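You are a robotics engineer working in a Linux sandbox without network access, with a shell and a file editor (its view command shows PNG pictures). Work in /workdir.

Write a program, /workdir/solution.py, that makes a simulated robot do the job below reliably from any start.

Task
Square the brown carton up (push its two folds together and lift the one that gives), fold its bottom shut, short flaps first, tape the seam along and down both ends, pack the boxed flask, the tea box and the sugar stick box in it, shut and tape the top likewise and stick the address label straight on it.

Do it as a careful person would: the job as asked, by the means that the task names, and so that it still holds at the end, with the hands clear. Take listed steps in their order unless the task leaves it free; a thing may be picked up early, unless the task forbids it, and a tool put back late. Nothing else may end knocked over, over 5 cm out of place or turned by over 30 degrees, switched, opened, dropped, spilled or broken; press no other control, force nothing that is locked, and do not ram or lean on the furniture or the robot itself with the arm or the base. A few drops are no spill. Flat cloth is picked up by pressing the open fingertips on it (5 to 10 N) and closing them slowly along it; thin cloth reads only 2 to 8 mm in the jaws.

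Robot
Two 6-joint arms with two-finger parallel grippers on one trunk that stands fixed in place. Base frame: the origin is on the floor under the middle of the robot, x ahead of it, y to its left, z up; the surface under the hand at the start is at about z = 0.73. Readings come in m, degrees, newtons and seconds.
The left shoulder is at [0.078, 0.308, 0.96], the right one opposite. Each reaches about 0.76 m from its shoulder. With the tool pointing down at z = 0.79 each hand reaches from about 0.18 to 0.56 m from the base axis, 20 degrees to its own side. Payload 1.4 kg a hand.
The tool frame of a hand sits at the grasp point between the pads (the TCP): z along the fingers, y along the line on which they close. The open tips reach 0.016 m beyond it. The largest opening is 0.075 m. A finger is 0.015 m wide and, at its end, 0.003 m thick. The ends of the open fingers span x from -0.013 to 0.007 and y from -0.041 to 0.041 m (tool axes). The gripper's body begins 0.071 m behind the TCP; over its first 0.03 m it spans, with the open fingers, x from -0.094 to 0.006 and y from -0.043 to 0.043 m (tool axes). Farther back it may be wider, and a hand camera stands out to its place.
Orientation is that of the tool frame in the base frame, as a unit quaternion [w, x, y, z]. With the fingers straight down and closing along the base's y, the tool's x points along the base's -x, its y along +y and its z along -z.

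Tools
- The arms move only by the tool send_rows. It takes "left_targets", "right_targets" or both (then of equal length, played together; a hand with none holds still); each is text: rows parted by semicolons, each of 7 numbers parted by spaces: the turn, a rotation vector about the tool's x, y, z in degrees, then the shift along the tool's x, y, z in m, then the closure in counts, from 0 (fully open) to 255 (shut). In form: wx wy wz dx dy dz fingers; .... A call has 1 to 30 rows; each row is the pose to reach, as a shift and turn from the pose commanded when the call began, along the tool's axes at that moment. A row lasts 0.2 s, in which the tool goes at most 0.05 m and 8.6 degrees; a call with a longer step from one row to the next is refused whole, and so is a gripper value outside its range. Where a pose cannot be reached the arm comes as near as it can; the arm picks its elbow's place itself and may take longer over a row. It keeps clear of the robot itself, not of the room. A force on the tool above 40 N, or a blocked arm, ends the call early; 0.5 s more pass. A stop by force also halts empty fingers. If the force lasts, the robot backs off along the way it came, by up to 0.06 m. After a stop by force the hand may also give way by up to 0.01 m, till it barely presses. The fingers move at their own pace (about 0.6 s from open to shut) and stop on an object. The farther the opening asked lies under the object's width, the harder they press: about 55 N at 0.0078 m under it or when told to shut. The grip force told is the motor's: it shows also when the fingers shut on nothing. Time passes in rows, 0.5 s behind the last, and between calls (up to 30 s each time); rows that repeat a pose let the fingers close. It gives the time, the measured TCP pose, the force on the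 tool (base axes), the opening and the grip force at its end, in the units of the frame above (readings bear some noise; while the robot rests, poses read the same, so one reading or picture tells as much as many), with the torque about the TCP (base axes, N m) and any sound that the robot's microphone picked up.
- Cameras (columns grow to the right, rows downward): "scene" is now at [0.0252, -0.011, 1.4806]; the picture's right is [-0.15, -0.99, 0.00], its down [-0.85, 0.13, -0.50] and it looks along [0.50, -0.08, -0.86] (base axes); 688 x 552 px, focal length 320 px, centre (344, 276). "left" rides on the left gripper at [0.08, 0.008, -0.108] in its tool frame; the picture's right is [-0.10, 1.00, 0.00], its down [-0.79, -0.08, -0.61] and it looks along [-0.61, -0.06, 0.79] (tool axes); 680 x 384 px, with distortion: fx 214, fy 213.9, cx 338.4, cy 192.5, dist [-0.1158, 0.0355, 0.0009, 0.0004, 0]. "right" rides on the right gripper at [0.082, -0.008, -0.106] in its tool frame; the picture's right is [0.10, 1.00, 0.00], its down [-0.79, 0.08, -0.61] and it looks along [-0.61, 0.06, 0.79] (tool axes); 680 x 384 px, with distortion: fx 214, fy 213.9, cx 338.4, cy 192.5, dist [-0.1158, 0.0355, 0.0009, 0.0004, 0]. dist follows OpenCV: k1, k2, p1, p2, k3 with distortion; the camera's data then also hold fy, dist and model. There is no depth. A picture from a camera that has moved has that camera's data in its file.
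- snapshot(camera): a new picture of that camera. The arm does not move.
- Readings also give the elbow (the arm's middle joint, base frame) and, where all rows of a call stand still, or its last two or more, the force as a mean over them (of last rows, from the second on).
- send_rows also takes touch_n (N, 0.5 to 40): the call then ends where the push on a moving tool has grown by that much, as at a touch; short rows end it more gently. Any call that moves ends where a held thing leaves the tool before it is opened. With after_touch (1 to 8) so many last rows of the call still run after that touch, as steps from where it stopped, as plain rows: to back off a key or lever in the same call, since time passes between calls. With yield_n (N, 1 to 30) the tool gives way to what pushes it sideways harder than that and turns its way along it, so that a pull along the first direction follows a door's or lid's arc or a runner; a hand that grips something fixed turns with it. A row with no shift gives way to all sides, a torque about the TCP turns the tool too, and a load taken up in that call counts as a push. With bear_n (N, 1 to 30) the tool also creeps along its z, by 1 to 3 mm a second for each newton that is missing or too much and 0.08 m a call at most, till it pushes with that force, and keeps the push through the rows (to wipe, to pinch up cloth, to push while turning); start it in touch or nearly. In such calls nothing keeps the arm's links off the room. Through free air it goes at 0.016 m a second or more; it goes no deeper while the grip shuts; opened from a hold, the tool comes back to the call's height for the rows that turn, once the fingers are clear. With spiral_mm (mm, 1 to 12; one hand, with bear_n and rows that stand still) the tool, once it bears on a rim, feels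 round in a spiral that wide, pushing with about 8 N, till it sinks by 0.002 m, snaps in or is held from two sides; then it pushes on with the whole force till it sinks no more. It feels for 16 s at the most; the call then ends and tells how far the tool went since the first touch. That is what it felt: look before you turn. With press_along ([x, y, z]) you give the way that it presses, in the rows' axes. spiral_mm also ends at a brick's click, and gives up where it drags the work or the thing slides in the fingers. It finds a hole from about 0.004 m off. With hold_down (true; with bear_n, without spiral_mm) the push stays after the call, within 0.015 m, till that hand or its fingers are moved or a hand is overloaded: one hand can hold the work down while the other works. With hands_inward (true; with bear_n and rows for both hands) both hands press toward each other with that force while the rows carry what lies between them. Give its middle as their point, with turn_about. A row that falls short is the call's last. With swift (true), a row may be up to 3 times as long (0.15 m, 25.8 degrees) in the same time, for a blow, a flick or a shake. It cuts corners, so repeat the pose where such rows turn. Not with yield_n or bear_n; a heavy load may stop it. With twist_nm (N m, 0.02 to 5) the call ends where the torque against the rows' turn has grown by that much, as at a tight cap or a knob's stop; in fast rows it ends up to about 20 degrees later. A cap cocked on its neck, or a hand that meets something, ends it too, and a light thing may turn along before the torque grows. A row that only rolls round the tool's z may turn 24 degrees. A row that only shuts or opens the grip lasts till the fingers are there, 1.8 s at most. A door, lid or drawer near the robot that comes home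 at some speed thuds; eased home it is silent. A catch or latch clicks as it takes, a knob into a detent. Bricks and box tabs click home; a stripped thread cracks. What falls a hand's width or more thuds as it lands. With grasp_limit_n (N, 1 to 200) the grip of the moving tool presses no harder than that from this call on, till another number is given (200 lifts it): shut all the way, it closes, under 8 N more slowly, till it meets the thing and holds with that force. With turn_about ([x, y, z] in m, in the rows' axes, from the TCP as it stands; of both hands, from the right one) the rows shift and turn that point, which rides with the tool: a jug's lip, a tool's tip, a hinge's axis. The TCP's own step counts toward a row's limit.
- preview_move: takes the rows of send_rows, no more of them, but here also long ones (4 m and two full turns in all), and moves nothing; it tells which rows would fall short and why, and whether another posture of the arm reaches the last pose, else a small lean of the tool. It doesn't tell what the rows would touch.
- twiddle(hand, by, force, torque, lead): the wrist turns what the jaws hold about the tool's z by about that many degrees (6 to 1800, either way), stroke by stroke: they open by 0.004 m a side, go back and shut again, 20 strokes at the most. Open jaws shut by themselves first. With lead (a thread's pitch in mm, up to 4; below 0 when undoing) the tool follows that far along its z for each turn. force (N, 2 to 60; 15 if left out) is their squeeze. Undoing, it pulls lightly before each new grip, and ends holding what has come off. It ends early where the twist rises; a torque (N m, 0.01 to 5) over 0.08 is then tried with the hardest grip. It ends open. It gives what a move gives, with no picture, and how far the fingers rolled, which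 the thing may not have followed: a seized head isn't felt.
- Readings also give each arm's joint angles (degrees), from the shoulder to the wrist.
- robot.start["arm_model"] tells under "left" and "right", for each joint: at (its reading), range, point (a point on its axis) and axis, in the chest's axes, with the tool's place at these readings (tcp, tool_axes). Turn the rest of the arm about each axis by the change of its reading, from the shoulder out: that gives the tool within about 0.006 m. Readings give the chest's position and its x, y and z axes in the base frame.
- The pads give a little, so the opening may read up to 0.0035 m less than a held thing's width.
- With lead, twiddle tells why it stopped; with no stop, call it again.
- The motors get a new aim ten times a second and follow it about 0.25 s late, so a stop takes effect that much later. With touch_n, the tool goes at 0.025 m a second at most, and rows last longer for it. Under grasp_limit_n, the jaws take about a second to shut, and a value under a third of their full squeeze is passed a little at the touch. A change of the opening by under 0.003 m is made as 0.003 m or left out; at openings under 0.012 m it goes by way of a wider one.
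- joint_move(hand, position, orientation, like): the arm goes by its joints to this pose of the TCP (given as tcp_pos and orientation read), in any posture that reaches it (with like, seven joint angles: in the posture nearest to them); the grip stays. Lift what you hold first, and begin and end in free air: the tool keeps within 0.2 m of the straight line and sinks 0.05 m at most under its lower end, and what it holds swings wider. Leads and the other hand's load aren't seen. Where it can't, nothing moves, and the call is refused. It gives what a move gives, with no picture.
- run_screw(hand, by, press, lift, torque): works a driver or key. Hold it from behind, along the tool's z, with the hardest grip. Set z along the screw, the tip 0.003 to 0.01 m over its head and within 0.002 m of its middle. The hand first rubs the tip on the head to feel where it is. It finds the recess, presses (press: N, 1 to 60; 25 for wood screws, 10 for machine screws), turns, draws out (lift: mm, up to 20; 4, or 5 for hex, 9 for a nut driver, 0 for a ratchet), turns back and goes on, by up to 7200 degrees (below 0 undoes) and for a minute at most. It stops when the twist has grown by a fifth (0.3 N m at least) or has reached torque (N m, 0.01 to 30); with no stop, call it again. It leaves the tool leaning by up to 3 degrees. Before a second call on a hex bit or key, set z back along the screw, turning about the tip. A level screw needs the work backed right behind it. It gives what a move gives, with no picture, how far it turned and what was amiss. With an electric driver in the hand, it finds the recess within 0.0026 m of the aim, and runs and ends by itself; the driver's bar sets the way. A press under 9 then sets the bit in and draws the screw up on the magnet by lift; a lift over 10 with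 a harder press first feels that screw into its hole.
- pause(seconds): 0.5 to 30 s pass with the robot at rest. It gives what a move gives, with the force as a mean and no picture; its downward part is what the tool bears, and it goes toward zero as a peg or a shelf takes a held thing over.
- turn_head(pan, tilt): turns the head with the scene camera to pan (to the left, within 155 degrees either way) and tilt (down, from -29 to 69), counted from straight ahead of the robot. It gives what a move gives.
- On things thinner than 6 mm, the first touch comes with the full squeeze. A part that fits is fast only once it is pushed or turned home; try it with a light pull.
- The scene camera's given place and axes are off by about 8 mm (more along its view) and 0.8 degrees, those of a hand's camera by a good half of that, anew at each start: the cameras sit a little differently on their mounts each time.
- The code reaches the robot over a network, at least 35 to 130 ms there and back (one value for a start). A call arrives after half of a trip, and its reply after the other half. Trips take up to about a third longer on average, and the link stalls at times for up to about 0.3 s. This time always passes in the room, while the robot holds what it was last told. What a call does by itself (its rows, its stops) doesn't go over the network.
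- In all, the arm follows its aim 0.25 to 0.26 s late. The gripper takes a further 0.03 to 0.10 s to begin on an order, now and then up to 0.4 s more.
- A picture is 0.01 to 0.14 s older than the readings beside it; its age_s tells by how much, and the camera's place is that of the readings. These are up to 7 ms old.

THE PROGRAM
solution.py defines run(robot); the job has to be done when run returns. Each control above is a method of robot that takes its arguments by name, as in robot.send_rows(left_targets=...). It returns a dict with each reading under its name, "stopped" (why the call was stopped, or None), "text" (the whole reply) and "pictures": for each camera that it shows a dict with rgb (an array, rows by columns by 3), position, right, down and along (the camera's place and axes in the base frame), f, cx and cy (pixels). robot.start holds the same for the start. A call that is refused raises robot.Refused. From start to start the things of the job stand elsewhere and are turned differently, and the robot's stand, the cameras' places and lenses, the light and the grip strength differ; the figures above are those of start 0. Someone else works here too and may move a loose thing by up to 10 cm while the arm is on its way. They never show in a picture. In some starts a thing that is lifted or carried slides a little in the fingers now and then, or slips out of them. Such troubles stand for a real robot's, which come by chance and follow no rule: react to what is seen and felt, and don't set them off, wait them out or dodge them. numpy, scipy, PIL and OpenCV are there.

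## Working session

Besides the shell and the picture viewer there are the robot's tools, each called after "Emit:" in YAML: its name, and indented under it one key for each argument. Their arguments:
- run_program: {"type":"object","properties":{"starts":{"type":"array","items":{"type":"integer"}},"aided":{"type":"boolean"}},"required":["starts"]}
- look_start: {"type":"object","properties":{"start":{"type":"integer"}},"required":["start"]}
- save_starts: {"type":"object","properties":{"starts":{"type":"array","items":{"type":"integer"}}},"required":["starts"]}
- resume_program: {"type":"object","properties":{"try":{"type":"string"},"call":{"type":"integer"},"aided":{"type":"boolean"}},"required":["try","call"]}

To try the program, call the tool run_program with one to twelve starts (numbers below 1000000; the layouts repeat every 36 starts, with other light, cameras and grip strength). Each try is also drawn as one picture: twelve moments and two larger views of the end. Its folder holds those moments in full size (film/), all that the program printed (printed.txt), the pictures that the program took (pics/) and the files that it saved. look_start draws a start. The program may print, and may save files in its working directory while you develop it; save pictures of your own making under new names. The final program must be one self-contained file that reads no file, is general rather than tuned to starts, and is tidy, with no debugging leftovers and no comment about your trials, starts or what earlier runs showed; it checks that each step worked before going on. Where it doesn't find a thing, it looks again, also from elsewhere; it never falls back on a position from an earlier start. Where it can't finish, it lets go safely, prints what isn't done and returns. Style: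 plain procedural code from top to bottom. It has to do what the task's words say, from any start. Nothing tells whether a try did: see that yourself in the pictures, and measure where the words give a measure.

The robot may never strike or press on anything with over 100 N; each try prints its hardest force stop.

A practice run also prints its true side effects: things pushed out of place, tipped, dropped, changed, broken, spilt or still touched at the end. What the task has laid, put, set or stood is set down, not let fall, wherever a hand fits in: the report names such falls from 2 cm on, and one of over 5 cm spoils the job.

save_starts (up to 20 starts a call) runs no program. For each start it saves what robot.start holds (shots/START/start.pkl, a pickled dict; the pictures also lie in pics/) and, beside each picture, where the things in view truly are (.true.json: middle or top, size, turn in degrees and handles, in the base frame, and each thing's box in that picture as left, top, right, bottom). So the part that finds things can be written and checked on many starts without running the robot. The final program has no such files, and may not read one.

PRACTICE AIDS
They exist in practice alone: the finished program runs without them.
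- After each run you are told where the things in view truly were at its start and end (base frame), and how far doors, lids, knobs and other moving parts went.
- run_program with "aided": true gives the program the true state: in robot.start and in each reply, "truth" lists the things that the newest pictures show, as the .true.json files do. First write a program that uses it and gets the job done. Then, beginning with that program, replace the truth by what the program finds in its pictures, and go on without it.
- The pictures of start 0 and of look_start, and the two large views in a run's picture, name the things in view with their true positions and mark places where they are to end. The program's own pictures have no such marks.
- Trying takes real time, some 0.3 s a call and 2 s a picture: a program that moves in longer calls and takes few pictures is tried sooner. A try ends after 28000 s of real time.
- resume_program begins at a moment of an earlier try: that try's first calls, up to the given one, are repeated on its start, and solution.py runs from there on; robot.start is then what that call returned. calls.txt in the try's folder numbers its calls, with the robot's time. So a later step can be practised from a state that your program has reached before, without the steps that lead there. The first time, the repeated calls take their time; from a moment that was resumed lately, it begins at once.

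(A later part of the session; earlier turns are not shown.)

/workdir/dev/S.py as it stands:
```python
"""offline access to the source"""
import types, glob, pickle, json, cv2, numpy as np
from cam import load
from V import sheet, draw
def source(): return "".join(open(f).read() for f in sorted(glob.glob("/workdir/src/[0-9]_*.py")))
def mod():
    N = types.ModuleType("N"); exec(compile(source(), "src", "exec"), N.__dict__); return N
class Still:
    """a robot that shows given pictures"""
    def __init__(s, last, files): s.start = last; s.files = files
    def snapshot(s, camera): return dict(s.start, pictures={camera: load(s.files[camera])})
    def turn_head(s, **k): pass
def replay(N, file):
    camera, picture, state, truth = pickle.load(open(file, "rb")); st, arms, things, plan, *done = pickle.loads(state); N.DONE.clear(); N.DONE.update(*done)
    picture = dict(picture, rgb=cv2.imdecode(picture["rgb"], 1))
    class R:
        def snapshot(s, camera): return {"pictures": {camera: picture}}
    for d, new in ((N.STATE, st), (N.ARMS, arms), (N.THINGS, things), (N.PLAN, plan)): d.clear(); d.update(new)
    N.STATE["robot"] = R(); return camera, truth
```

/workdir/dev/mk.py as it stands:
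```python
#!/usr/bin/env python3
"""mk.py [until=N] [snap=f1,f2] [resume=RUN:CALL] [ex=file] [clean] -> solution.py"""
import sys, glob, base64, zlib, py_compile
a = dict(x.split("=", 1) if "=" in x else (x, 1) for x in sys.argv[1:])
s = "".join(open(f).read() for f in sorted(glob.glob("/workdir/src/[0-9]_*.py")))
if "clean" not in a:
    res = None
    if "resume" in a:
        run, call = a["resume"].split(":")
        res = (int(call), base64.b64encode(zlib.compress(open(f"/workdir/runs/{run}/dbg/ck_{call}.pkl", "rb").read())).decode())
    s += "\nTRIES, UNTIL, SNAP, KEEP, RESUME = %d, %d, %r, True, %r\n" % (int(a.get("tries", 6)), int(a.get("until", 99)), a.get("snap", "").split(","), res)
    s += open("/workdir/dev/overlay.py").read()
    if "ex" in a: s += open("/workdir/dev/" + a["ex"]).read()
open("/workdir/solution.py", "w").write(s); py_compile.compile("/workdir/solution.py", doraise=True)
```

View /workdir/v/a.png

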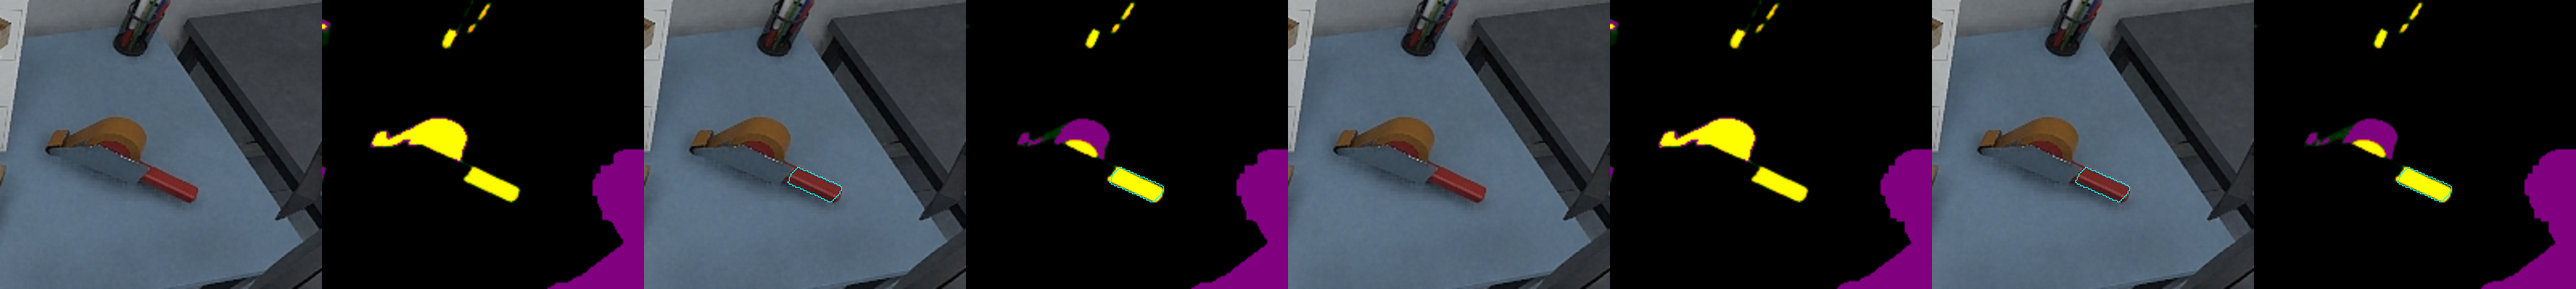

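```bash
cd /workdir/dev; cat dry.py; cat overlay.py | head -150
```

```text
"""dry run on layouts: python dry.py starts..."""
from S import *
import sys,time,traceback
from multiprocessing import Pool
L=pickle.load(open("layouts.pkl","rb"))
import os; VERB=os.environ.get('V')
def one(s):
    N=mod(); last=pickle.load(open(f'../shots/{s}/start.pkl','rb')); out=[]; worst={}
    class R:
        Refused=RuntimeError; start=last
        def send_rows(s,**k): return dict(last,stopped=None,text="",heard="rip")
        def turn_head(s,**k): pass
    N.begin(R()); N.THINGS.clear(); N.THINGS.update(L[s][1]); N.STATE["edges"]=L[s][0]; N.STATE["shear"]=0; N.STATE["gun place"]=N.THINGS["gun"]
    N.read_pose=lambda h:N.ARMS[h]["way"][:2]; N.DONE.add("bearings"); N.confirm_carton=N.glance=N.recognise_carton=lambda:None; N.bare_length=lambda *a:0; N.settle=lambda h:None; N.note_slip=lambda:None
    N.opening=lambda h:max(N.ARMS[h]["way"][2],.022 if N.ARMS[h]["held"] else .003)
    N.look=lambda c="scene":None; N.find=lambda n,v:True; N.survey=lambda *a:None; N.check=lambda a,b:None
    N.find_label=lambda v,g,z:(g,1)
    def fc(folds=None,loose=4):
        N.note_carton(N.STATE["form"],N.THINGS["carton"],N.STATE["folds"] if folds is None else folds); return N.on_rim(N.STATE["form"],N.THINGS["carton"])
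    N.find_carton=fc; po=N.point_of
    def point_of(h,spot):
        w=N.ARMS[h]["way"][3][:3]; return po(h,spot)+(w*.003 if np.linalg.norm(w)>12 else 0)
    ro=N.roller_on
    def roller_on(box):
        a,s,u=ro(box); return a+.03*(a<-.13 and u>-.006),s,u-.03*(a>.125)
    N.roller_on=roller_on
    N.point_of=point_of; fo=N.follow; moves=[]
    def where():
        f=sys._getframe(2)
        while f.f_code.co_name in("move","both","travel","rest","roll","set_grip"): f=f.f_back
        return "%s:%d"%(f.f_code.co_name,f.f_lineno)
    def follow(paths,**k):
        at=where()
        def note(kind,v,limit):
            if v<limit: key=(at.split(":")[0],kind); worst[key]=min(worst.get(key,(9e9,)),(round(v),at.split(":")[1]))
        for h,path in paths.items():
            for p,Rr,w,wr in path:
                q,m=N.inverse(h,p,Rr)
                if m<-5 and VERB: print(at,h,p.round(2),q.round(),round(m))
                note(h[0]+"reach",min(m,N.spare(h,q+N.wind_up(h,q,wr))),1)
                b=N.body(h,q,N.ARMS[h]["way"][2] if w is None else w,N.ARMS[h]["held"])
                note(h[0]+"trunk",1000*N.room(*b,[]),0); trunk,N.TRUNK=N.TRUNK,[]
                for n in N.THINGS:
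                    if n in("carton","flat") or (at.split(":")[0] in("pick_up","put_down") and N.gap(N.THINGS[n],(p,0,(0.01,0.01)))<.03): continue
                    note(h[0]+"hits "+n,1000*N.room(*b,N.obstacles(*[o for o in N.THINGS if o!=n])[:None if n=="leaflet" else 1]),0)
                N.TRUNK=trunk
        if at.startswith("put_down") and k.get("speed")==.05: moves.append(N.ARMS[list(paths)[0]]["grasp"][0][0]+list(paths)[0][0].upper())
        fo(paths,**k)
    N.follow=follow; t=time.time(); N.rest(*N.HANDS)
    for name,step,_ in N.STEPS[1:]:
        N.STATE["scores"]={}
        try: step()
        except N.Trouble as e: out.append("TROUBLE %s: %s"%(name,e)); break
        if name.startswith("squar"): out.append("plan "+" ".join("%s%d"%(k[:2]+k[5:6],round(10*v)) for k,v in N.STATE["scores"].items() if v<.55)+"".join(" %s(%d %d %d)"%(k[:2],*N.PLAN[k][0][:2]*100,N.PLAN[k][1]) for k in("square","shut bottom up","tape bottom up","on end","pack")))
        if name.startswith("stick"): out.append("lab %.1f"%N.STATE["scores"]["label"])
    return "%d %ds %s "%(s,time.time()-t,"".join(moves))+"; ".join(out)+" "+"; ".join("%s:%s %s %d"%(k[0],v[1],k[1],v[0]) for k,v in worst.items())
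if __name__=="__main__":
    for r in Pool(2).imap(one,map(int,sys.argv[1:])): print(r,flush=True)


# ================================================================ debug overlay
import sys, os, pickle, time, traceback, base64, zlib
DBG = {"calls": 0, "truth": {}, "told": {}, "ang": "", "n": 0}
LOGF = open("log.txt", "w")
os.makedirs("dbg", exist_ok=True)
NAMES = {"boxed flask": "flask", "tea box": "tea", "sugar stick box": "sugar", "red tape gun": "gun", "label feeder": "feeder", "address label": "label",
         "brown carton": "C", "brown carton inside": "in"}


def log(*words):
    LOGF.write(("%d %.0fs " % (DBG["calls"], STATE["last"]["time_s"] if "last" in STATE else 0)) + " ".join(str(w) for w in words).replace(", ", ",") + "\n")
    LOGF.flush()


def mm(v):
    return (np.asarray(v) * 1000).round().astype(int).tolist()


class Spy:
    def __init__(s, robot):
        s.robot, s.start, s.Refused = robot, robot.start, robot.Refused
        s.note(robot.start)

    def note(s, r):
        for t in r.get("truth", []) or []:
            DBG["truth"][NAMES.get(t["name"], t["name"].replace("brown carton ", ""))] = dict(t, call=DBG["calls"])

    def __getattr__(s, name):
        def call(**k):
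            DBG["calls"] += 1
            r = getattr(s.robot, name)(**k)
            s.note(r)
            for key in r:
                if "out of reach" in key:
                    log("SHORT", where(), key[:5], r[key][:110])
            if r.get("heard"):
                DBG["heard"] = DBG.get("heard", "") + " " + str(r["heard"])
            if name == "snapshot":
                DBG["pic"] = r["pictures"][k["camera"]]
                if KEEP:
                    cv2.imwrite("dbg/%03d_%s_%s.jpg" % (DBG["calls"], k["camera"], DBG.get("tag") or where().split(":")[0]), np.asarray(DBG["pic"]["rgb"])[:, :, ::-1], [1, 92])
            return r
        return call


def where():
    f = sys._getframe(1)
    while f.f_code.co_name in ("move", "both", "travel", "rest", "roll", "follow", "call", "look", "logged", "snap", "survey", "find_carton", "find", "check", "accept_carton", "glance", "__getattr__") and f.f_back:
        f = f.f_back
    return "%s:%d" % (f.f_code.co_name, f.f_lineno)


def changes():
    s, T = "", DBG["truth"]
    for n, t in T.items():
        if "now" in t or t["call"] != DBG["calls"] or (n == "C" and "in" in T and T["in"]["call"] == DBG["calls"] and STATE["form"] in RIM):
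            continue
        v = np.r_[np.array(t.get("centre", t.get("top"))) * 1000, t.get("yaw", 0), t.get("tilt", 0)]
        if n == "in" and STATE["form"] not in RIM:
            continue
        if n in DBG["told"] and np.abs(v - DBG["told"][n]).max() > 3.5:
            s += " %s=%s" % (n, v.round().astype(int).tolist())
        if n not in DBG["told"] or np.abs(v - DBG["told"][n]).max() > 3.5:
            DBG["told"][n] = v
    for n, t in sorted(T.items()):
        if "now" in t and n not in ("back wall", "right wall") and t["call"] == DBG["calls"]:
            k = ("k" if "back" in n else n[0]) + n.split()[1][0]
            if abs(t["now"] - DBG["told"].get(k, 0)) > 2.5:
                DBG["told"][k] = t["now"]
                s += " %s=%d" % (k, t["now"])
    return s


def snap(camera="scene", tag=None):
    DBG["tag"] = tag
    STATE["robot"].snapshot(camera=camera)
    DBG["tag"] = None


_follow = follow


def follow(paths, **k):
    at, trouble = where(), None
    if sys._getframe(2).f_code.co_name == "travel":
        at += "T"
    try:
        _follow(paths, **k)
    except Trouble as e:
        trouble = e
    s = at
    for h in HANDS:
        if h in paths or ARMS[h]["way"][3].any():
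            s += " |%s%s e%s r%.0f F%s o%.1f" % (h[0].upper(), mm(pose(h)[0]) if h in paths else "", mm(lag(h)), skew(h), np.round(STATE["last"][h + "_wrist_force"]).astype(int).tolist(), 1000 * opening(h))
    if "right" in paths and sys._getframe(2).f_code.co_name == "roll":
        s += " ro%s" % mm(roller_on(sys._getframe(2).f_locals["box"]))
    log(s, "|" + changes(), DBG.pop("heard", ""), "STOP %s" % trouble if trouble else "")
    if trouble or at.split(":")[0] in SNAP:
        snap("scene", at.replace(":", "_"))
    if trouble:
        raise trouble


_look = look


def look(camera="scene"):
    state = pickle.dumps(({k: dict(v, pictures=None) if k == "last" else v for k, v in STATE.items() if k != "robot"}, ARMS, THINGS, PLAN, DONE))
    view = _look(camera)
    picture = dict(DBG["pic"], rgb=cv2.imencode(".png", np.asarray(DBG["pic"]["rgb"]))[1])
    pickle.dump((camera, picture, state, {n: t for n, t in DBG["truth"].items() if t["call"] == DBG["calls"]}), open("dbg/look_%03d.pkl" % DBG["calls"], "wb"))
    return view


_find = find


def find(name, view):
    seen = _find(name, view)
    t, s = DBG["truth"].get(name), ""
    if seen:
        s = "%s %.0f" % (mm(THINGS[name][0][:2]), THINGS[name][1])
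    if seen and t and t["call"] == DBG["calls"]:
        s += " err %s %.0f" % (mm(THINGS[name][0][:2] - t["centre"][:2]), wrap(THINGS[name][1] - t["yaw"] - 90 * (name in ("feeder", "leaflet")), 180))
    old = DBG.get("f" + name)
    DBG["f" + name] = THINGS.get(name) if seen else None
    if not seen or old is None or apart(old, THINGS[name]) > 0.008 or sys._getframe(1).f_code.co_name == "pick_up":
        DBG["finds"] = DBG.get("finds", "") + " [%s %.2f %s]" % (name, seen, s)
    if sys._getframe(1).f_code.co_name not in ("survey", "<listcomp>"):
        log("  find", DBG.pop("finds", ""))
    return seen


_survey = survey


def survey(*needed):
    try:
        return _survey(*needed)
    finally:
        log("  survey", DBG.pop("finds", ""), changes())


_accept_carton, _match_carton, _bare_length, _find_label = accept_carton, match_carton, bare_length, find_label


def match_carton(view, form, folds, wide):
    found = _match_carton(view, form, folds, wide)
```

```bash
cd /workdir/dev; export OMP_NUM_THREADS=1 OPENBLAS_NUM_THREADS=1; sed -n 150,330p overlay.py; sed -i 's/N.STATE\["shear"\]=0;/N.STATE["shear"]=0; N.STATE["gun flat"]=True;/' dry.py; sed -i 's/N.opening=lambda h:max(N.ARMS\[h\]\["way"\]\[2\],.022 if N.ARMS\[h\]\["held"\] else .003)/N.opening=lambda h:max(N.ARMS[h]["way"][2],.022 if N.ARMS[h]["held"] else .001)/' dry.py; time python3 dry.py 13 19 0 4 10 11 30 33
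```

```text
    found = _match_carton(view, form, folds, wide)
    if wide:
        DBG["wide"] = DBG.get("wide", "") + " %s:%.2f" % (form, found[0])
    return found


def accept_carton(match, form, x):
    try:
        return _accept_carton(match, form, x)
    finally:
        t, s = DBG["truth"].get("in"), ""
        if t and t["call"] == DBG["calls"] and form in RIM:
            s = "err %s %.0f" % (mm(x[:2] - t["top"][:2]), wrap(x[2] - t["yaw"] - 90, 180))
        log("  carton", where(), form, "%.2f" % match, mm(x[:2]), "%.0f" % x[2], "sh%.0f" % x[3], s, DBG.pop("wide", ""), changes())


def bare_length(*a):
    length = _bare_length(*a)
    log("  BARE", mm(length))
    return length


def find_label(*a):
    label, match = _find_label(*a)
    t = DBG["truth"].get("label")
    log("  LABEL %.2f" % match, mm(label[0][:2]), "%.0f" % label[1], "true %s %.0f" % (mm(t["centre"]), t["yaw"]) if t else "")
    return label, match


_note_slip = note_slip


def note_slip():
    try:
        _note_slip()
    finally:
        (p, R), t, s = pose("right"), DBG["truth"].get("gun"), ""
        for _, spot, grip in (FOR_TAPING, ARMS["right"]["grasp"]):
            s += " err%s tilt %.1f" % (mm(p + R @ grip.T @ (0.029 * Z - spot) - (t["centre"] if t else 0)), np.degrees(np.arccos((R @ grip.T)[2, 2])))
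        log("  SLIP", mm(spot - HANDLE), "%.1f" % rotvec(grip @ FOR_TAPING[2].T)[1], s, "true", t and t["tilt"])


_make_plan = make_plan


def make_plan(*a):
    STATE["scores"], t = {}, time.time()
    zones = _make_plan(*a)
    log("  plan", *["%s=%s%d(%.1f)" % (n, mm(p[0][:2]), p[1], STATE["scores"][n]) for n, p in PLAN.items() if n in STATE["scores"] and DBG.get("p" + n) is not p and not DBG.update({"p" + n: p})], "%.1fs" % (time.time() - t))
    return zones


_calibrate_arm = calibrate_arm


def calibrate_arm(hand, *a):
    try:
        _calibrate_arm(hand, *a)
    finally:
        log("  calib", hand, ARMS[hand]["offset"].round(1).tolist(), mm(ARMS[hand]["shift"]), mm(STATE["mount"][hand]))


_check = check


def check(worked, complaint):
    if not worked:
        log("TROUBLE", where(), complaint)
        snap("scene", "trouble")
    _check(worked, complaint)


class Done(Exception):
    pass


def checkpoint(name, extra=None):
    state = {k: v for k, v in STATE.items() if k not in ("robot", "last")}
    pickle.dump((state, ARMS, THINGS, PLAN, DONE), open("dbg/ck_%d.pkl" % DBG["calls"], "wb"))
    log("=====", name, "real %.0fs" % (time.time() - T0))


def logged(number, name, step):
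    def logged():
        if number > UNTIL:
            raise Done()
        checkpoint("%d %s" % (number, name), number)
        step()
    return logged


ATTEMPTS = TRIES
STEPS = [(name, logged(number, name, step), done) for number, (name, step, done) in enumerate(STEPS)]
_run, _begin, T0 = run, begin, time.time()


def begin(robot):
    _begin(robot)
    if RESUME:
        state, arms, things, plan, done = pickle.loads(zlib.decompress(base64.b64decode(RESUME[1])))
        DBG["calls"] = RESUME[0]
        THINGS.clear()
        STATE.update(state), [ARMS[h].update(arms[h]) for h in HANDS], THINGS.update(things), PLAN.update(plan)
        DONE.update(done)


def run(robot):
    try:
        if "experiment" in globals():
            robot = Spy(robot)
            begin(robot)
            experiment(robot)
        else:
            _run(Spy(robot))
    except Done:
        pass
    except Exception:
        log("Traceback", [(f.name, f.lineno) for f in traceback.extract_tb(sys.exc_info()[2])], repr(sys.exc_info()[1]))
        print(traceback.format_exc()[-100:])
    log("END real %.0fs" % (time.time() - T0))
13 10s sLtLfLgRgRgRgR plan sqe4 pa1 sq(37 -20 15) sh(37 -14 5) ta(46 -14 60) on(41 -10 0) pa(38 -5 35); lab 0.8 
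19 8s sLfLtLgRgRgRgR plan sqe5 pa-2 sq(39 -26 2) sh(43 -12 5) ta(46 -14 60) on(35 -14 0) pa(40 -5 35); lab 0.7 pick_up:990 lhits flask 0
0 7s sLfLtLgRgRgRgR plan pa0 sq(39 -24 5) sh(43 -12 5) ta(46 -14 60) on(41 -10 0) pa(40 -5 35); lab 0.8 
4 6s sLfLtLgRgRgRgR plan pa0 sq(39 -33 -15) sh(43 -12 5) ta(46 -14 60) on(41 -10 0) pa(40 -5 35); lab 0.3 pick_up:990 lhits sugar -1
10 13s tLfLsRgRgRgRgR plan pa1 sq(36 -21 5) sh(37 -14 5) ta(46 -14 60) on(41 -10 0) pa(40 -5 35); lab 0.8 
11 33s sLfLgRgRgRgR plan tau3 li3 pa2 sq(41 -14 15) sh(43 -12 5) ta(44 -17 60) on(35 -12 0) pa(40 -5 35); lab 0.8 
30 9s sLfLtRgRgRgRgR plan pa-2 sq(40 -26 0) sh(43 -12 5) ta(46 -14 60) on(37 -12 0) pa(40 -5 35); lab 0.8 
33 10s tLfLsLgRgRgRgR plan sqe1 pa2 sq(40 -17 5) sh(43 -12 5) ta(46 -14 60) on(41 -12 0) pa(40 -5 35); lab 0.8 
real	0m50.684s
user	1m36.809s
sys	0m0.158s
```

```bash
cd /workdir; sed -n 1,30p src/1_arm.py; sed -n 165,430p src/1_arm.py
```

```text
"""Sets up a flat carton, tapes its bottom, packs three boxes, tapes its top and labels it.

Lengths are in metres, angles in degrees, forces in newtons, all in the robot's base frame unless said otherwise.
"""
import re
from contextlib import suppress
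from itertools import product

import cv2
import numpy as np
from scipy.ndimage import map_coordinates
from scipy.spatial.transform import Rotation

X, Y, Z = np.eye(3)
TABLE = 0.73
HANDS = ("left", "right")
SIDE = {"left": 1.0, "right": -1.0}
CHANCE = np.random.default_rng(0)

STATE = {}   # the robot, its last reply and what has been learnt about the cameras and the table
ARMS = {}    # for each hand: its calibration, the way it was last sent to and what it holds
THINGS = {}  # for each thing on the table: the middle of its footprint, its yaw and its size
PLAN = {}    # for each stage of the job: the place on the table at which the arms can do it
DONE = set()


class Trouble(Exception):
    """A step did not work."""


    axes = np.array([s * Z, across, across, across, -s * ahead, s * R[:, 2]])
    levers = points[4] - np.vstack([root(hand), points[[0, 1, 2, 3, 3]]])
    return np.degrees((np.cross(axes, levers) @ wrench[:3] + axes @ wrench[3:]) / STIFFNESS)


def way(p, R, width=None, push=(0, 0, 0), at=None, twist=(0, 0, 0)):
    """A true pose of the TCP, the opening, and what the hand exerts there: `push` at the point `at`, and `twist`."""
    p, push = np.array(p, float), np.array(push, float)
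    return p, R, width, np.r_[push, twist + np.cross(np.zeros(3) if at is None else at - p, push)]


def read_pose(hand):
    w, x, y, z = STATE["last"][hand + "_orientation"]
    return np.array(STATE["last"][hand + "_tcp_pos"]), Rotation.from_quat([x, y, z, w]).as_matrix()


def joints(hand):
    p, R = read_pose(hand)
    return inverse(hand, p + ARMS[hand]["shift"], R)[0] + ARMS[hand]["offset"]


def pose(hand):
    points, R = forward(hand, joints(hand))
    return points[4], R


def point_of(hand, spot):
    p, R = pose(hand)
    return p + R @ spot


def lag(hand):
    """How far the TCP is from where it was sent."""
    return pose(hand)[0] - ARMS[hand]["way"][0]


def skew(hand):
    """By how much the tool is turned from where it was sent."""
    return np.linalg.norm(rotvec(pose(hand)[1] @ ARMS[hand]["way"][1].T))


def opening(hand):
    return STATE["last"][hand + "_opening"]


def command(hand, p, R, wrench):
    """The pose to send so that the soft arm truly stands at (p, R) while it exerts the wrench."""
    q, margin = inverse(hand, p, R)
    check(margin > -25, "the %s arm doesn't reach" % hand)
    points, axes = forward(hand, np.clip(q - ARMS[hand]["offset"] + ARMS[hand]["trim"] + wind_up(hand, q, wrench), *SAFE_LIMITS.T))
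    return points[4] - ARMS[hand]["shift"], axes


def trim(*hands):
    """From now on, aims further by what the joints lag behind."""
    for hand in hands:
        behind = inverse(hand, *ARMS[hand]["way"][:2])[0] - joints(hand)
        ARMS[hand]["trim"] = np.clip(ARMS[hand]["trim"] + behind, -3, 3)


def untrim(*hands):
    for hand in hands:
        ARMS[hand]["trim"] = np.zeros(6)


def rows_for(paths, speed, spin):
    """Rows that take the hands along their paths: the number of the way that each leads to, and each hand's aim."""
    rows, aims = [], {hand: ARMS[hand]["aim"] for hand in paths}
    for k, ways in enumerate(zip(*paths.values())):
        legs = {}
        for hand, (p, R, _, wrench) in zip(paths, ways):
            (p0, R0), (p1, R1) = aims[hand], command(hand, p, R, wrench)
            legs[hand], aims[hand] = (p0, R0, p1 - p0, rotvec(R0.T @ R1)), (p1, R1)
        seconds = max(max(np.linalg.norm(shift) / speed, np.linalg.norm(swing) / spin) for _, _, shift, swing in legs.values())
        count = max(1, int(np.ceil(seconds / 0.2 - 1e-6)))
        for part in np.arange(1, count + 1) / count:
            rows.append((k, {hand: (p0 + shift * part, R0 @ Rotation.from_rotvec(swing * part, degrees=True).as_matrix())
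                             for hand, (p0, R0, shift, swing) in legs.items()}))
    return rows


def follow(paths, speed=0.2, spin=40.0, **options):
    """Plays equally long lists of ways for the given hands, together. A way that falls short is left for the next one."""
    paths = {hand: [(p, R, ARMS[hand]["way"][2] if width is None else width, wrench) for p, R, width, wrench in path] for hand, path in paths.items()}
    rows = rows_for(paths, speed, spin)
    while rows:
        count = int(np.ceil(len(rows) / np.ceil(len(rows) / 30)))
        chunk, rows, texts = rows[:count], rows[count:], {}
        for hand, path in paths.items():
            p0, R0 = ARMS[hand]["aim"]
            texts[hand + "_targets"] = "; ".join("%.3f %.3f %.3f %.5f %.5f %.5f %d" % (
                *rotvec(R0.T @ aims[hand][1]), *(R0.T @ (aims[hand][0] - p0)), round(255 * (1 - path[k][2] / WIDE))) for k, aims in chunk)
        STATE["last"] = STATE["robot"].send_rows(**texts, **options)
        short = {hand: re.match(r"row (\d+)", STATE["last"].get(hand + FELL_SHORT, "")) for hand in paths}
        k, aims = chunk[min([int(found[1]) for found in short.values() if found] + [count]) - 1]
        for hand, path in paths.items():
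            ARMS[hand].update(way=path[k], aim=aims[hand])
        if STATE["last"]["stopped"]:
            resume_after_stop(paths)
            raise Trouble(STATE["last"]["stopped"])
        if any(short.values()):
            for hand in paths:
                if short[hand]:
                    ARMS[hand].update(aim=command(hand, *pose(hand), paths[hand][k][3]), adrift=True)
                paths[hand] = paths[hand][k + 1:]
            rows = rows_for(paths, speed, spin)


def settle(hand):
    """After a stop or a short row the hand's aim is known only roughly. A joint move, in free air, sets it anew."""
    p, R = ARMS[hand]["aim"]
    if ARMS[hand]["adrift"]:
        with suppress(STATE["robot"].Refused):
            STATE["last"] = STATE["robot"].joint_move(hand=hand, position=p.tolist(), like=list(STATE["last"][hand + "_joint angles"]),
                                                      orientation=np.roll(Rotation.from_matrix(R).as_quat(), 1).tolist())
            ARMS[hand]["adrift"] = False


def resume_after_stop(moving):
    """A stop leaves both hands limp where they stand."""
    for hand in HANDS:
        ARMS[hand].update(aim=read_pose(hand), adrift=True)
        if "(%s hand): the held thing left" % hand in STATE["last"]["stopped"]:
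            ARMS[hand]["held"] = []
        if hand in moving:
            ARMS[hand]["way"] = way(*pose(hand), ARMS[hand]["way"][2])
            untrim(hand)


def move(hand, *path, **options):
    follow({hand: path}, **options)


def both(*makers, **options):
    follow({hand: [make(hand) for make in makers] for hand in HANDS}, **options)


def body(hand, q, width, held):
    """Middles and radii of balls that cover the forearm, the hand and what it holds."""
    (_, elbow, wrist, centre, tcp), R = forward(hand, q)
    ahead = np.cross(centre - wrist, turn(Z, -SIDE[hand] * np.transpose(q)[0]) @ Y)
    spread = np.array([0, width / 2, 0, 0])
    balls = np.vstack([HAND_BALLS[:3] + spread, HAND_BALLS[:3] - spread, HAND_BALLS[3:], *held])
    arm = [np.linspace(elbow, wrist, 6, axis=-2), np.linspace(centre, centre + 0.6 * ahead, 2, axis=-2)]
    middles = np.concatenate(arm + [tcp[..., None, :] + balls[:, :3] @ np.swapaxes(R, -1, -2)], axis=-2)
    return middles, np.r_[np.full(8, 0.042), balls[:, 3]]


def present_body(hand):
    return body(hand, joints(hand), opening(hand), ARMS[hand]["held"])


def room(middles, radii, things):
    """How far balls keep from the trunk and from the things. A fourth figure in a size tells how far the front leans back."""
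    gaps = []
    for centre, yaw, size in TRUNK + list(things):
        local = (middles - centre) @ turn(Z, yaw)
        d = np.abs(local) - np.multiply(size[:3], (0.5, 0.5, 1))
        gaps.append(np.linalg.norm(np.maximum(d, 0), axis=-1) + np.minimum(d.max(-1), 0))
        if len(size) > 3:
            gaps[-1] = np.maximum(gaps[-1], (local + size[0] / 2 * X) @ (sin(size[3]) * Z - cos(size[3]) * X))
    return (np.min(gaps, axis=0) - radii).min(-1)


def obstacles(*but):
    return [thing for name, thing in THINGS.items() if name not in but]


def route(hand, start, end):
    """Joint angles to pass so that the arm keeps clear of the table, the things and the other arm."""
    others, sizes = present_body("left" if hand == "right" else "right")
    things, ends = obstacles(), np.array([start, end])

    def clearance(q):
        middles, radii = body(hand, q, ARMS[hand]["way"][2], ARMS[hand]["held"])
        between = (np.linalg.norm(middles[..., None, :] - others, axis=-1) - sizes).min(-1) - 0.01
        return np.minimum(room(middles, radii, things), (np.minimum(between, middles[..., 2] - TABLE) - radii).min(-1))

    tight = clearance(ends)

    def free(a, b):
        q = np.linspace(a, b, int(np.abs(b - a).max() / 2.5) + 2)
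        need = np.minimum((tight + 0.001 * np.abs(q[:, None] - ends).max(-1)).min(-1), 0.03) - 0.003
        return (clearance(q) >= need).all()

    trees = [[[start]], [[end]]]
    for k in range(2000):
        ours, theirs = trees[k % 2], trees[1 - k % 2]
        target = np.clip(ends[k % 2] + CHANCE.normal(size=6) * CHANCE.uniform(10, 50), LIMITS[:, 0] + [8, 8, 25, 8, 8, 8], LIMITS[:, 1] - 8)
        path = min(ours, key=lambda branch: np.linalg.norm(branch[-1] - target))
        if k > 0:
            step = path[-1] + (target - path[-1]) * min(1, 30 / np.linalg.norm(target - path[-1]))
            if not free(path[-1], step):
                continue
            path = path + [step]
            ours.append(path)
        other = min(theirs, key=lambda branch: np.linalg.norm(branch[-1] - path[-1]))
        if free(path[-1], other[-1]):
            path = other + path[::-1] if k % 2 else path + other[::-1]
            short = []
            while len(path) > 1:
                path = path[next(i for i in range(len(path) - 1, 0, -1) if i == 1 or free(path[0], path[i])):]
                short.append(path[0])
            return short
    raise Trouble("the %s arm finds no free way" % hand)


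def travel(hand, goal):
    """Takes a hand through free air to a way."""
    p, R, width, wrench = ARMS[hand]["way"]
    if goal[2] is not None:
        width = goal[2]
        ARMS[hand]["way"] = p, R, width, wrench
    q = [inverse(hand, p, R)[0]]
    for via in route(hand, q[0], inverse(hand, *goal[:2])[0]):
        q += list(np.linspace(q[-1], via, int(np.abs(via - q[-1]).max() * 2) + 2)[1:])
    points, axes = forward(hand, np.array(q))
    steps = np.maximum(np.linalg.norm(np.diff(points[4], axis=0), axis=1) / 0.036,
                       np.linalg.norm(rotvec(np.swapaxes(axes[:-1], 1, 2) @ axes[1:]), axis=1) / 7.2)
    rows = np.flatnonzero(np.diff(np.floor(np.cumsum(steps)))) + 1
    untrim(hand)
    settle(hand)
    move(hand, *[(points[4][i], axes[i], width, wrench) for i in rows], goal, speed=0.23, spin=42)
    check(np.linalg.norm(lag(hand)) < 0.04, "the %s hand doesn't get there" % hand)
    settle(hand)


def resting(hand):
    """A way aside, out of the scene camera's view of the table."""
    return way([0.2, 0.56 * SIDE[hand], 1.02], tool(45 * SIDE[hand], 70), WIDE)


def at_rest(hand):
    return np.linalg.norm(pose(hand)[0] - resting(hand)[0]) < 0.03


def rest(*hands):
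    for hand in hands:
        if not at_rest(hand):
            check(not ARMS[hand]["held"], "the %s hand isn't free" % hand)
            travel(hand, resting(hand))


def arms_apart(left, right):
    """How far the arms keep from each other in the postures that they are sent to for these ways."""
    bodies = []
    for hand, (p, R, width, wrench) in zip(HANDS, (left, right)):
        q = inverse(hand, p, R)[0]
        bodies.append(body(hand, q + wind_up(hand, q, wrench), width, ()))
    (middles, radii), (others, sizes) = bodies
    return (np.linalg.norm(middles[:, None] - others, axis=-1) - radii[:, None] - sizes).min()


def ease(hand, ways, things, held=()):
    """How well ways suit the arm's reach and the room between the things: 1 is ample, below 0 they don't fit."""
    worst = 1.0
    for p, R, width, wrench in ways:
        q, margin = inverse(hand, p, R)
        if margin < -10:
            return margin / 10
        middles, radii = body(hand, q, width, held)
        camera = (p + R @ HAND_BALLS[10, :3])[2] - HAND_BALLS[10, 3] - TABLE
        worst = min(worst, margin / 10, spare(hand, q + wind_up(hand, q, wrench)) / 10, min(room(middles, radii, things), camera) / 0.02)
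    return worst
```

```bash
cd /workdir; cat src/8_plan.py src/6_pack.py src/7_label.py
```

```text
# ---------------------------------------------------------------- where the work is done

def clear(thing, things, overhang):
    """How well a footprint keeps off the things and on the table, on the scale of `ease`."""
    corners = posed([block(0, thing[2])], *thing[0][:2], thing[1])[0]
    near, left = STATE["edges"]
    return min(corners[:, 0].min() - near + overhang, left - corners[:, 1].max() + overhang, *[gap(thing, other) for other in things]) / 0.02


def choose(stage, x, y, yaw, turns, *ratings, span=0.12):
    """Plans a stage at the place near a nominal one whose worst rating is best. A place chosen before is preferred."""
    steps = np.arange(-span, span + 0.001, 0.02)
    options = [(np.hypot(dx, dy) / 0.4 + abs(more) / 100, (on_table(x + dx, y + dy), yaw + more)) for dx in steps for dy in steps for more in turns]
    if stage in PLAN:
        options.append((np.hypot(*(PLAN[stage][0][:2] - (x, y))) / 0.4 - 0.3, PLAN[stage]))
    score = -np.inf
    for cost, place in sorted(options, key=lambda option: option[0]):
        value = 0.8
        for rating in ratings:
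            if value - cost > score:
                value = min(value, rating(place))
        if value - cost > score:
            PLAN[stage], score = place, value - cost
            STATE.setdefault("scores", {})[stage] = value
    return PLAN[stage]


def squaring_zone(flat):
    return flat[0] + 0.055 * heading(flat[1] + 90), flat[1], (0.273, SPAN + 0.11, 0.18)


def make_plan():
    """Chooses the places, given the things that stay where they are. Returns the footprints that the boxes have to keep off."""
    fixed, zones = obstacles(*BOXES, "flat", "carton", "gun"), []
    centre, yaw, _ = STATE["gun place"]
    back = choose("gun back", *centre[:2], yaw, (0, -9, 9, -17, 17), lambda place: gun_grasp(place, place, fixed)[0] + 0.4, span=0.02)
    choose("gun", 0.42, -0.5, 65, (0, -10, 10, -20), lambda place: clear((*place, (0.2, 0.1, 0.06)), fixed, 0.015),
           lambda place: grasp_ease("right", FOR_TAPING, place, fixed), lambda place: gun_grasp(back, place, fixed)[0] + 0.4)
    near = fixed + [(*PLAN["gun"], (0.307, 0.125, 0.058))]

    def stands(place, overhang=0.07):
        return clear(carton_at("upright", place), fixed, overhang)

    for form in ("upright",) if "bottom taped" in DONE else ("upright", "bottom up"):
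        shut = choose("shut " + form, 0.455, -0.15, 5, (0, -7, 7), stands, lambda place: folding_ease(on_rim(form, place), near))
        tape = choose("tape " + form, 0.46, -0.13, 60, (0, -5, 7, 14), stands, lambda place: stands(blend(shut, place, 0.5)),
                      lambda place: taping_ease(on_rim(form, place), fixed),
                      lambda place: 1 if form == "upright" else tumbling_ease(place, place, HIGH_HOLD, near))
        if form == "bottom up":
            zones += [carton_at(form, blend(shut, tape, part)) for part in (0, 0.5, 1)]
    pack = choose("pack", 0.44, -0.08, 50, (0, -15, 15), lambda place: stands(place, 0.09), lambda place: packing_ease(place, fixed),
                  lambda place: pinching_ease(on_rim("upright", place), near),
                  lambda place: standing_ease("on end", place, (place[0], place[1] - 90), near, 3)[0])
    zones.append(carton_at("upright", THINGS["carton"] if STATE["form"] == "upright" else pack))
    if STATE["form"] not in ("on end", "upright"):
        centre, yaw = (THINGS["carton"] if "bottom taped" in DONE else PLAN["tape bottom up"])[:2]
        PLAN.pop("lift", None)
        start = choose("lift", *centre[:2], yaw, (0, -7, -14), stands, lambda place: 0.3 + tumbling_ease(place, place, LOW_HOLD, near), span=0.1)
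        on_end = choose("on end", 0.43, -0.11, 0, (0, -10, -20), lambda place: clear(carton_at("on end", place), fixed, 0.07),
                        lambda place: min(clear(part, fixed, 0.15) for part in swept(start, place)),
                        lambda place: tumbling_ease(start, place, TIPPING[1:] + ((90, 0.05, 0.03),), near),
                        lambda place: standing_ease("on end", place, (pack[0], pack[1] - 90), near)[0])
        zones += [carton_at("bottom up", start), carton_at("on end", on_end), *swept(start, on_end)]
    if "flat" in THINGS:
        flat, around = THINGS["flat"], obstacles(*BOXES, "flat")
        centre, yaw = choose("square", *flat[0][:2], flat[1], [0] + [yaw - flat[1] for yaw in (-15, -5, 5, 15, 25)],
                             lambda place: clear(squaring_zone(place), around, 0.08), lambda place: squaring_ease(place, around),
                             lambda place: standing_ease("lying", tube_of(place), PLAN["shut bottom up"], around)[0],
                             lambda place: 1 if abs(place[1] - flat[1]) < 4 else turning_ease((place, (place[0], flat[1])), around) + 0.3, span=0.16)
        zones += [flat, squaring_zone((centre, yaw)), (centre + (SPAN / 2 + 0.07) * heading(yaw + 90), yaw, (0.2, 0.14, 0.1))]
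    if "top taped" in DONE:
        centre, yaw, _ = THINGS["carton"]
        choose("label", *centre[:2], yaw, (0,), stands, lambda place: labelling_ease(place, fixed), span=0.16)
    return zones


def parked(name, things, zones):
    """How well a box keeps out of the way and lies ready for packing."""
    others = [thing for other, thing in things.items() if other not in (name, "flat", "carton")]
    room_left = min(clear(things[name], zones + others, 0.025), 1)
    return room_left if room_left < 0 else min(room_left, packing_yaw(name, {**dict(enumerate(others)), name: things[name], "carton": zones_carton(zones)})[0])


def zones_carton(zones):
    return carton_at("upright", THINGS["carton"] if STATE["form"] == "upright" else PLAN["pack"])


def shifting_grasp(name, goal, things):
    """The best hand, grasp and pair of yaws to take a box from where it lies to a goal."""
    others = [thing for other, thing in things.items() if other != name]
    options = []
    for hand in HANDS:
        for pitch, ahead in ((70, 0), (85, 0), (55, 0), (45, -0.03)):
            grasp = box_grasp(name, pitch, ahead)
            ends = [max((grasp_ease(hand, grasp, (place[0], yaw), others), yaw) for yaw in (wrap(place[1]), wrap(place[1] + 180)))
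                    for place in (things[name], goal)]
            options.append((min(ends[0][0], ends[1][0]), hand, grasp, ends[0][1], ends[1][1]))
            if options[-1][0] > 0.6:
                return options[-1]
    return max(options, key=lambda option: option[0])


def parking_moves(zones):
    """A few moves after which all boxes that lie on the table are well parked."""
    names = [name for name in BOXES if name in THINGS]
    near, left = STATE["edges"]
    chance, best, score = np.random.default_rng(0), [], min([parked(name, THINGS, zones) for name in names] + [1])
    for _ in range(60):
        if score > 0.25 - 0.15 * len(best):
            break
        things, moves, worst = dict(THINGS), [], 1
        for name in chance.permutation(names):
            if parked(name, things, zones) < 0.3 or chance.random() < 0.2:
                spots = [(on_table(*chance.uniform((near + 0.04, 0.05), (0.6, min(left - 0.03, 0.42)))), chance.uniform(-100, 20), things[name][2]) for _ in range(80)]
                goal = max(spots, key=lambda spot: parked(name, {**things, name: spot}, zones) - apart(spot, things[name]))
                rating, *shift = shifting_grasp(name, goal, things)
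                things[name], worst = goal, min(worst, rating + 0.3)
                moves.append((goal, *shift))
        value = min(worst, *[parked(name, things, zones) for name in names]) - 0.15 * len(moves)
        if value > score:
            best, score = moves, value
    STATE.setdefault("scores", {})["park"] = score
    return best


def prepare(*needed):
    """Looks at the table, plans the places and moves boxes that are in the way."""
    if "carton" in THINGS:
        find_carton()
    survey(*needed, *[name for name in BOXES if name not in DONE])
    for name in BOXES:
        if name in THINGS and STATE["form"] == "upright" and gap((THINGS[name][0], 0, (0, 0)), THINGS["carton"]) < 0:
            del THINGS[name]
            DONE.add(name)
    moves = parking_moves(make_plan())
    for goal, hand, grasp, yaw, goal_yaw in moves:
        rest(*[other for other in HANDS if other != hand])
        pick_up(hand, grasp, yaw)
        put_down(hand, (goal[0], goal_yaw))
    if moves:
        rest(*HANDS)
        survey(*[name for name in needed if name not in DONE])


# ---------------------------------------------------------------- packing

# The boxes lie side by side along the seam. For each: where it is grasped, its middle along the carton, where across it
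# the box comes down, pushes to make room and ends, and the tilt that keeps the hand off the wall.
LANES = {"flask": (0.015, 0.02, (0.035, 0.054, 0.051), 22), "tea": (0.035, 0.003, (-0.015, 0.007, 0.003), 14),
         "sugar": (0.01, 0.05, (-0.056, -0.037, -0.054), -18)}


def packing_grasp(name):
    return box_grasp(name, 55, LANES[name][0])


def packing_yaw(name, things):
    """How well the left hand can take a box for packing, and the box's yaw counted from the end that suits."""
    centre, yaw, _ = things[name]
    others = [thing for other, thing in things.items() if other != name]
    return max((grasp_ease("left", packing_grasp(name), (centre, turned), others), turned) for turned in (wrap(yaw), wrap(yaw + 180)))


def in_carton(grasp, size, place, along, across, rise, tilt, width=0.0, borne=1.0):
    """A box whose middle is over this place in the carton, and its lowest edge `rise` over the floor."""
    axes = turn(Z, place[1] - 90) @ turn(X, tilt)
    low = size[1] / 2 * sin(abs(tilt)) + size[2] / 2 * cos(tilt)
    middle = on_table(*place[0][:2]) + turn(Z, place[1]) @ [across, -along, 0.0075 + low + rise]
    return holding(grasp, middle - axes[:, 2] * size[2] / 2, axes, width, borne)


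def packing_ease(place, things):
    ways = []
    for name, (ahead, along, (_, _, across), tilt) in LANES.items():
        size = BOXES[name][0]
        grasp = (name, np.array([ahead, 0, size[2]]), tool(0, 55))
        ways += [in_carton(grasp, size, place, along, 0, 0.21, 0), in_carton(grasp, size, place, along, across, 0, tilt)]
    return ease("left", ways, things)


def pack(name):
    prepare(name)
    if name in DONE:
        return
    grasp, (_, along, (first, pushed, last), tilt) = packing_grasp(name), LANES[name]
    pick_up("left", grasp, packing_yaw(name, THINGS)[1])
    place, size = find_carton(), ARMS["left"]["source"][2]

    def at(*stage):
        return in_carton(grasp, size, place, along, *stage)

    travel("left", at(0, 0.225, 0))
    confirm_carton()
    move("left", at(0, 0.2, 0), speed=0.06)
    trim("left")
    try:
        move("left", at(0, 0.13, 0), at(first / 2, 0.09, tilt / 2), speed=0.08)
        for nearer in (0, 0.012, 0.024):
            move("left", at(first - nearer, 0.06, tilt), at(first - nearer, 0.01, tilt), speed=0.06)
            if lag("left")[2] < 0.018:
                break
        move("left", at(pushed - nearer, 0.01, tilt), at(last - nearer, 0.006, tilt), speed=0.05)
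        last -= nearer
        move("left", at(last, -0.004, tilt, 0, 0), speed=0.04)
        check(lag("left")[2] < 0.032, "the %s doesn't get down into the carton" % name)
        width = opening("left") + 0.007
        ARMS["left"]["held"] = []
        move("left", *[at(last, 0, tilt, width, 0)] * 3, at(last - 0.04 * sin(tilt), 0.04, tilt, width, 0), speed=0.05)
    finally:
        width = 0.0 if ARMS["left"]["held"] else 0.04
        if width:
            DONE.add(name)
        move("left", at(0, 0.1, 0, width, 0), at(0, 0.22, 0, width, 0), speed=0.12)
    rest("left")


# ---------------------------------------------------------------- the label

def pinching(tip, yaw, pitch, width=0.0):
    R = tool(yaw, pitch, 90)
    return way(tip - R @ [-0.003, 0, 0.016], R, width)


def at_feeder(label, inward, up=0.0, width=0.0):
    """The left hand's fingertips this far in from the label's free end."""
    centre, yaw = label[:2]
    return pinching(centre + (inward - 0.083) * heading(yaw) + (0.075 + up) * Z, yaw, 23, width)


def on_lid(box, along, up):
    """A point over the middle line of the far long flap."""
    return box[0] + turn(Z, box[1]) @ [0.043, along, 0.004 + up]


def laying(box, along, up, pitch, width=0.0):
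    return pinching(on_lid(box, along, up), box[1] - 90, pitch, width)


def dabbing(box, along, up, down=0.0, width=0.0):
    R = tool(box[1], 58)
    return way(on_lid(box, along, up) - R @ [-0.013, 0, 0.016], R, width, -down * Z, on_lid(box, along, up))


def labelling_ease(place, things):
    box, feeder = on_rim("upright", place), THINGS["feeder"]
    pulls = [at_feeder(feeder, 0.015, 0, 0.04), at_feeder(feeder, -0.04, 0, 0.04), at_feeder(feeder, -0.095, 0.08)]
    return min(ease("left", pulls, [carton_at("upright", place, SHUT)]), ease("left", [laying(box, 0.03, 0.065, 12), laying(box, 0.041, 0.006, 26)], things),
               ease("right", [dabbing(box, -0.13, 0.06), dabbing(box, 0.05, 0, 6), dragging(place, (0, 0.109, 0), 0.05)], things))


def find_label(view, guess, z):
    """The middle and the yaw of a label that lies at the height z, and how well it is seen."""
    light = cv2.morphologyEx(view["colour"][..., 2], cv2.MORPH_CLOSE, np.ones((3, 3)))
    near = outline(view, posed([block((0, 0, z), (0.2, 0.16, 0))], *guess[0][:2], guess[1])) > 0
    paper = np.where(near & (distance(view, NEUTRAL) < 0.15), np.clip(3 * light + 0.3, -1, 1), -1)
    evidence = without_print(np.where(view["hidden"], np.nan, paper), 1)
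    x, match = locate(view, lambda x: posed([block((0, 0, z), (0.114, 0.076, 0))], *x), evidence, [(*guess[0][:2], guess[1])], (0.015, 0.015, 10))
    return (on_table(*x[:2]), x[2]), match


def take_label():
    centre, yaw, _ = THINGS["feeder"]
    (centre, yaw), match = find_label(look(), (centre - 0.026 * heading(yaw), yaw), 0.075)
    check(match > 0.5, "the label isn't seen on the feeder")
    feeder = (centre + 0.026 * heading(yaw), yaw)
    travel("left", at_feeder(feeder, -0.04, 0, 0.04))
    move("left", at_feeder(feeder, -0.02, 0, 0.04), speed=0.08)
    trim("left")
    depth = 0.013
    for _ in range(4):
        move("left", at_feeder(feeder, depth, 0, 0.04), speed=0.05)
        move("left", at_feeder(feeder, depth), grasp_limit_n=20)
        caught = opening("left")
        if 0.00015 < caught < 0.002:
            break
        move("left", *[at_feeder(feeder, depth, 0, 0.04)] * 3)
        depth += -0.006 if caught > 0.002 else 0.005
    check(opening("left") < 0.002, "the label isn't alone in the jaws")
    move("left", *[at_feeder(feeder, *stage) for stage in ((-0.005, 0.005), (-0.035, 0.015), (-0.065, 0.04), (-0.095, 0.08))], speed=0.05)
    ARMS["left"]["held"] = [np.array([[0, 0.015, 0.05, 0.04], [0, 0.03, 0.1, 0.04]])]


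def stick_label():
    prepare("feeder")
    box = slide_to(PLAN["label"])
    take_label()
    travel("left", laying(box, 0.03, 0.1, 12))
    travel("right", dabbing(box, -0.13, 0.06))
    move("left", laying(box, 0.03, 0.065, 12), speed=0.06)
    trim("left")
    move("left", *[laying(box, *stage) for stage in ((0.03, 0.047, 12), (0.036, 0.03, 14), (0.04, 0.015, 20), (0.041, 0.006, 26))], speed=0.04)
    move("right", dabbing(box, -0.03, 0.04), dabbing(box, -0.03, 0.01), speed=0.1)
    move("right", dabbing(box, -0.03, 0, 6), speed=0.05)
    ARMS["left"]["held"] = []
    move("left", *[laying(box, 0.041, 0.012, 28, 0.014)] * 2, laying(box, 0.08, 0.014, 28, 0.014), speed=0.04)
    move("left", laying(box, 0.16, 0.06, 28, 0.014), speed=0.1)
    move("right", dabbing(box, -0.03, 0.015), speed=0.06)
    for along in (0, 0.03, -0.025):
        move("right", *[dabbing(box, along, up, down, 0.05) for up, down in ((0.015, 0), (0, 0), (0, 7), (0, 0), (0.015, 0))], speed=0.06)
    move("right", dabbing(box, -0.025, 0.07, 0, 0.05), speed=0.1)
    rest(*HANDS)
    box = find_carton(SHUT)
    label, match = find_label(look(), (on_lid(box, 0, 0), box[1] - 90), 0.109)
    check(match > 0.5 and abs(wrap(label[1] - box[1] - 90, 180)) < 10, "the label isn't seen straight on the carton")
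    DONE.add("label")
```

```bash
cd /workdir; python3 dev/mk.py tries=5
```

```text
(no output)
```

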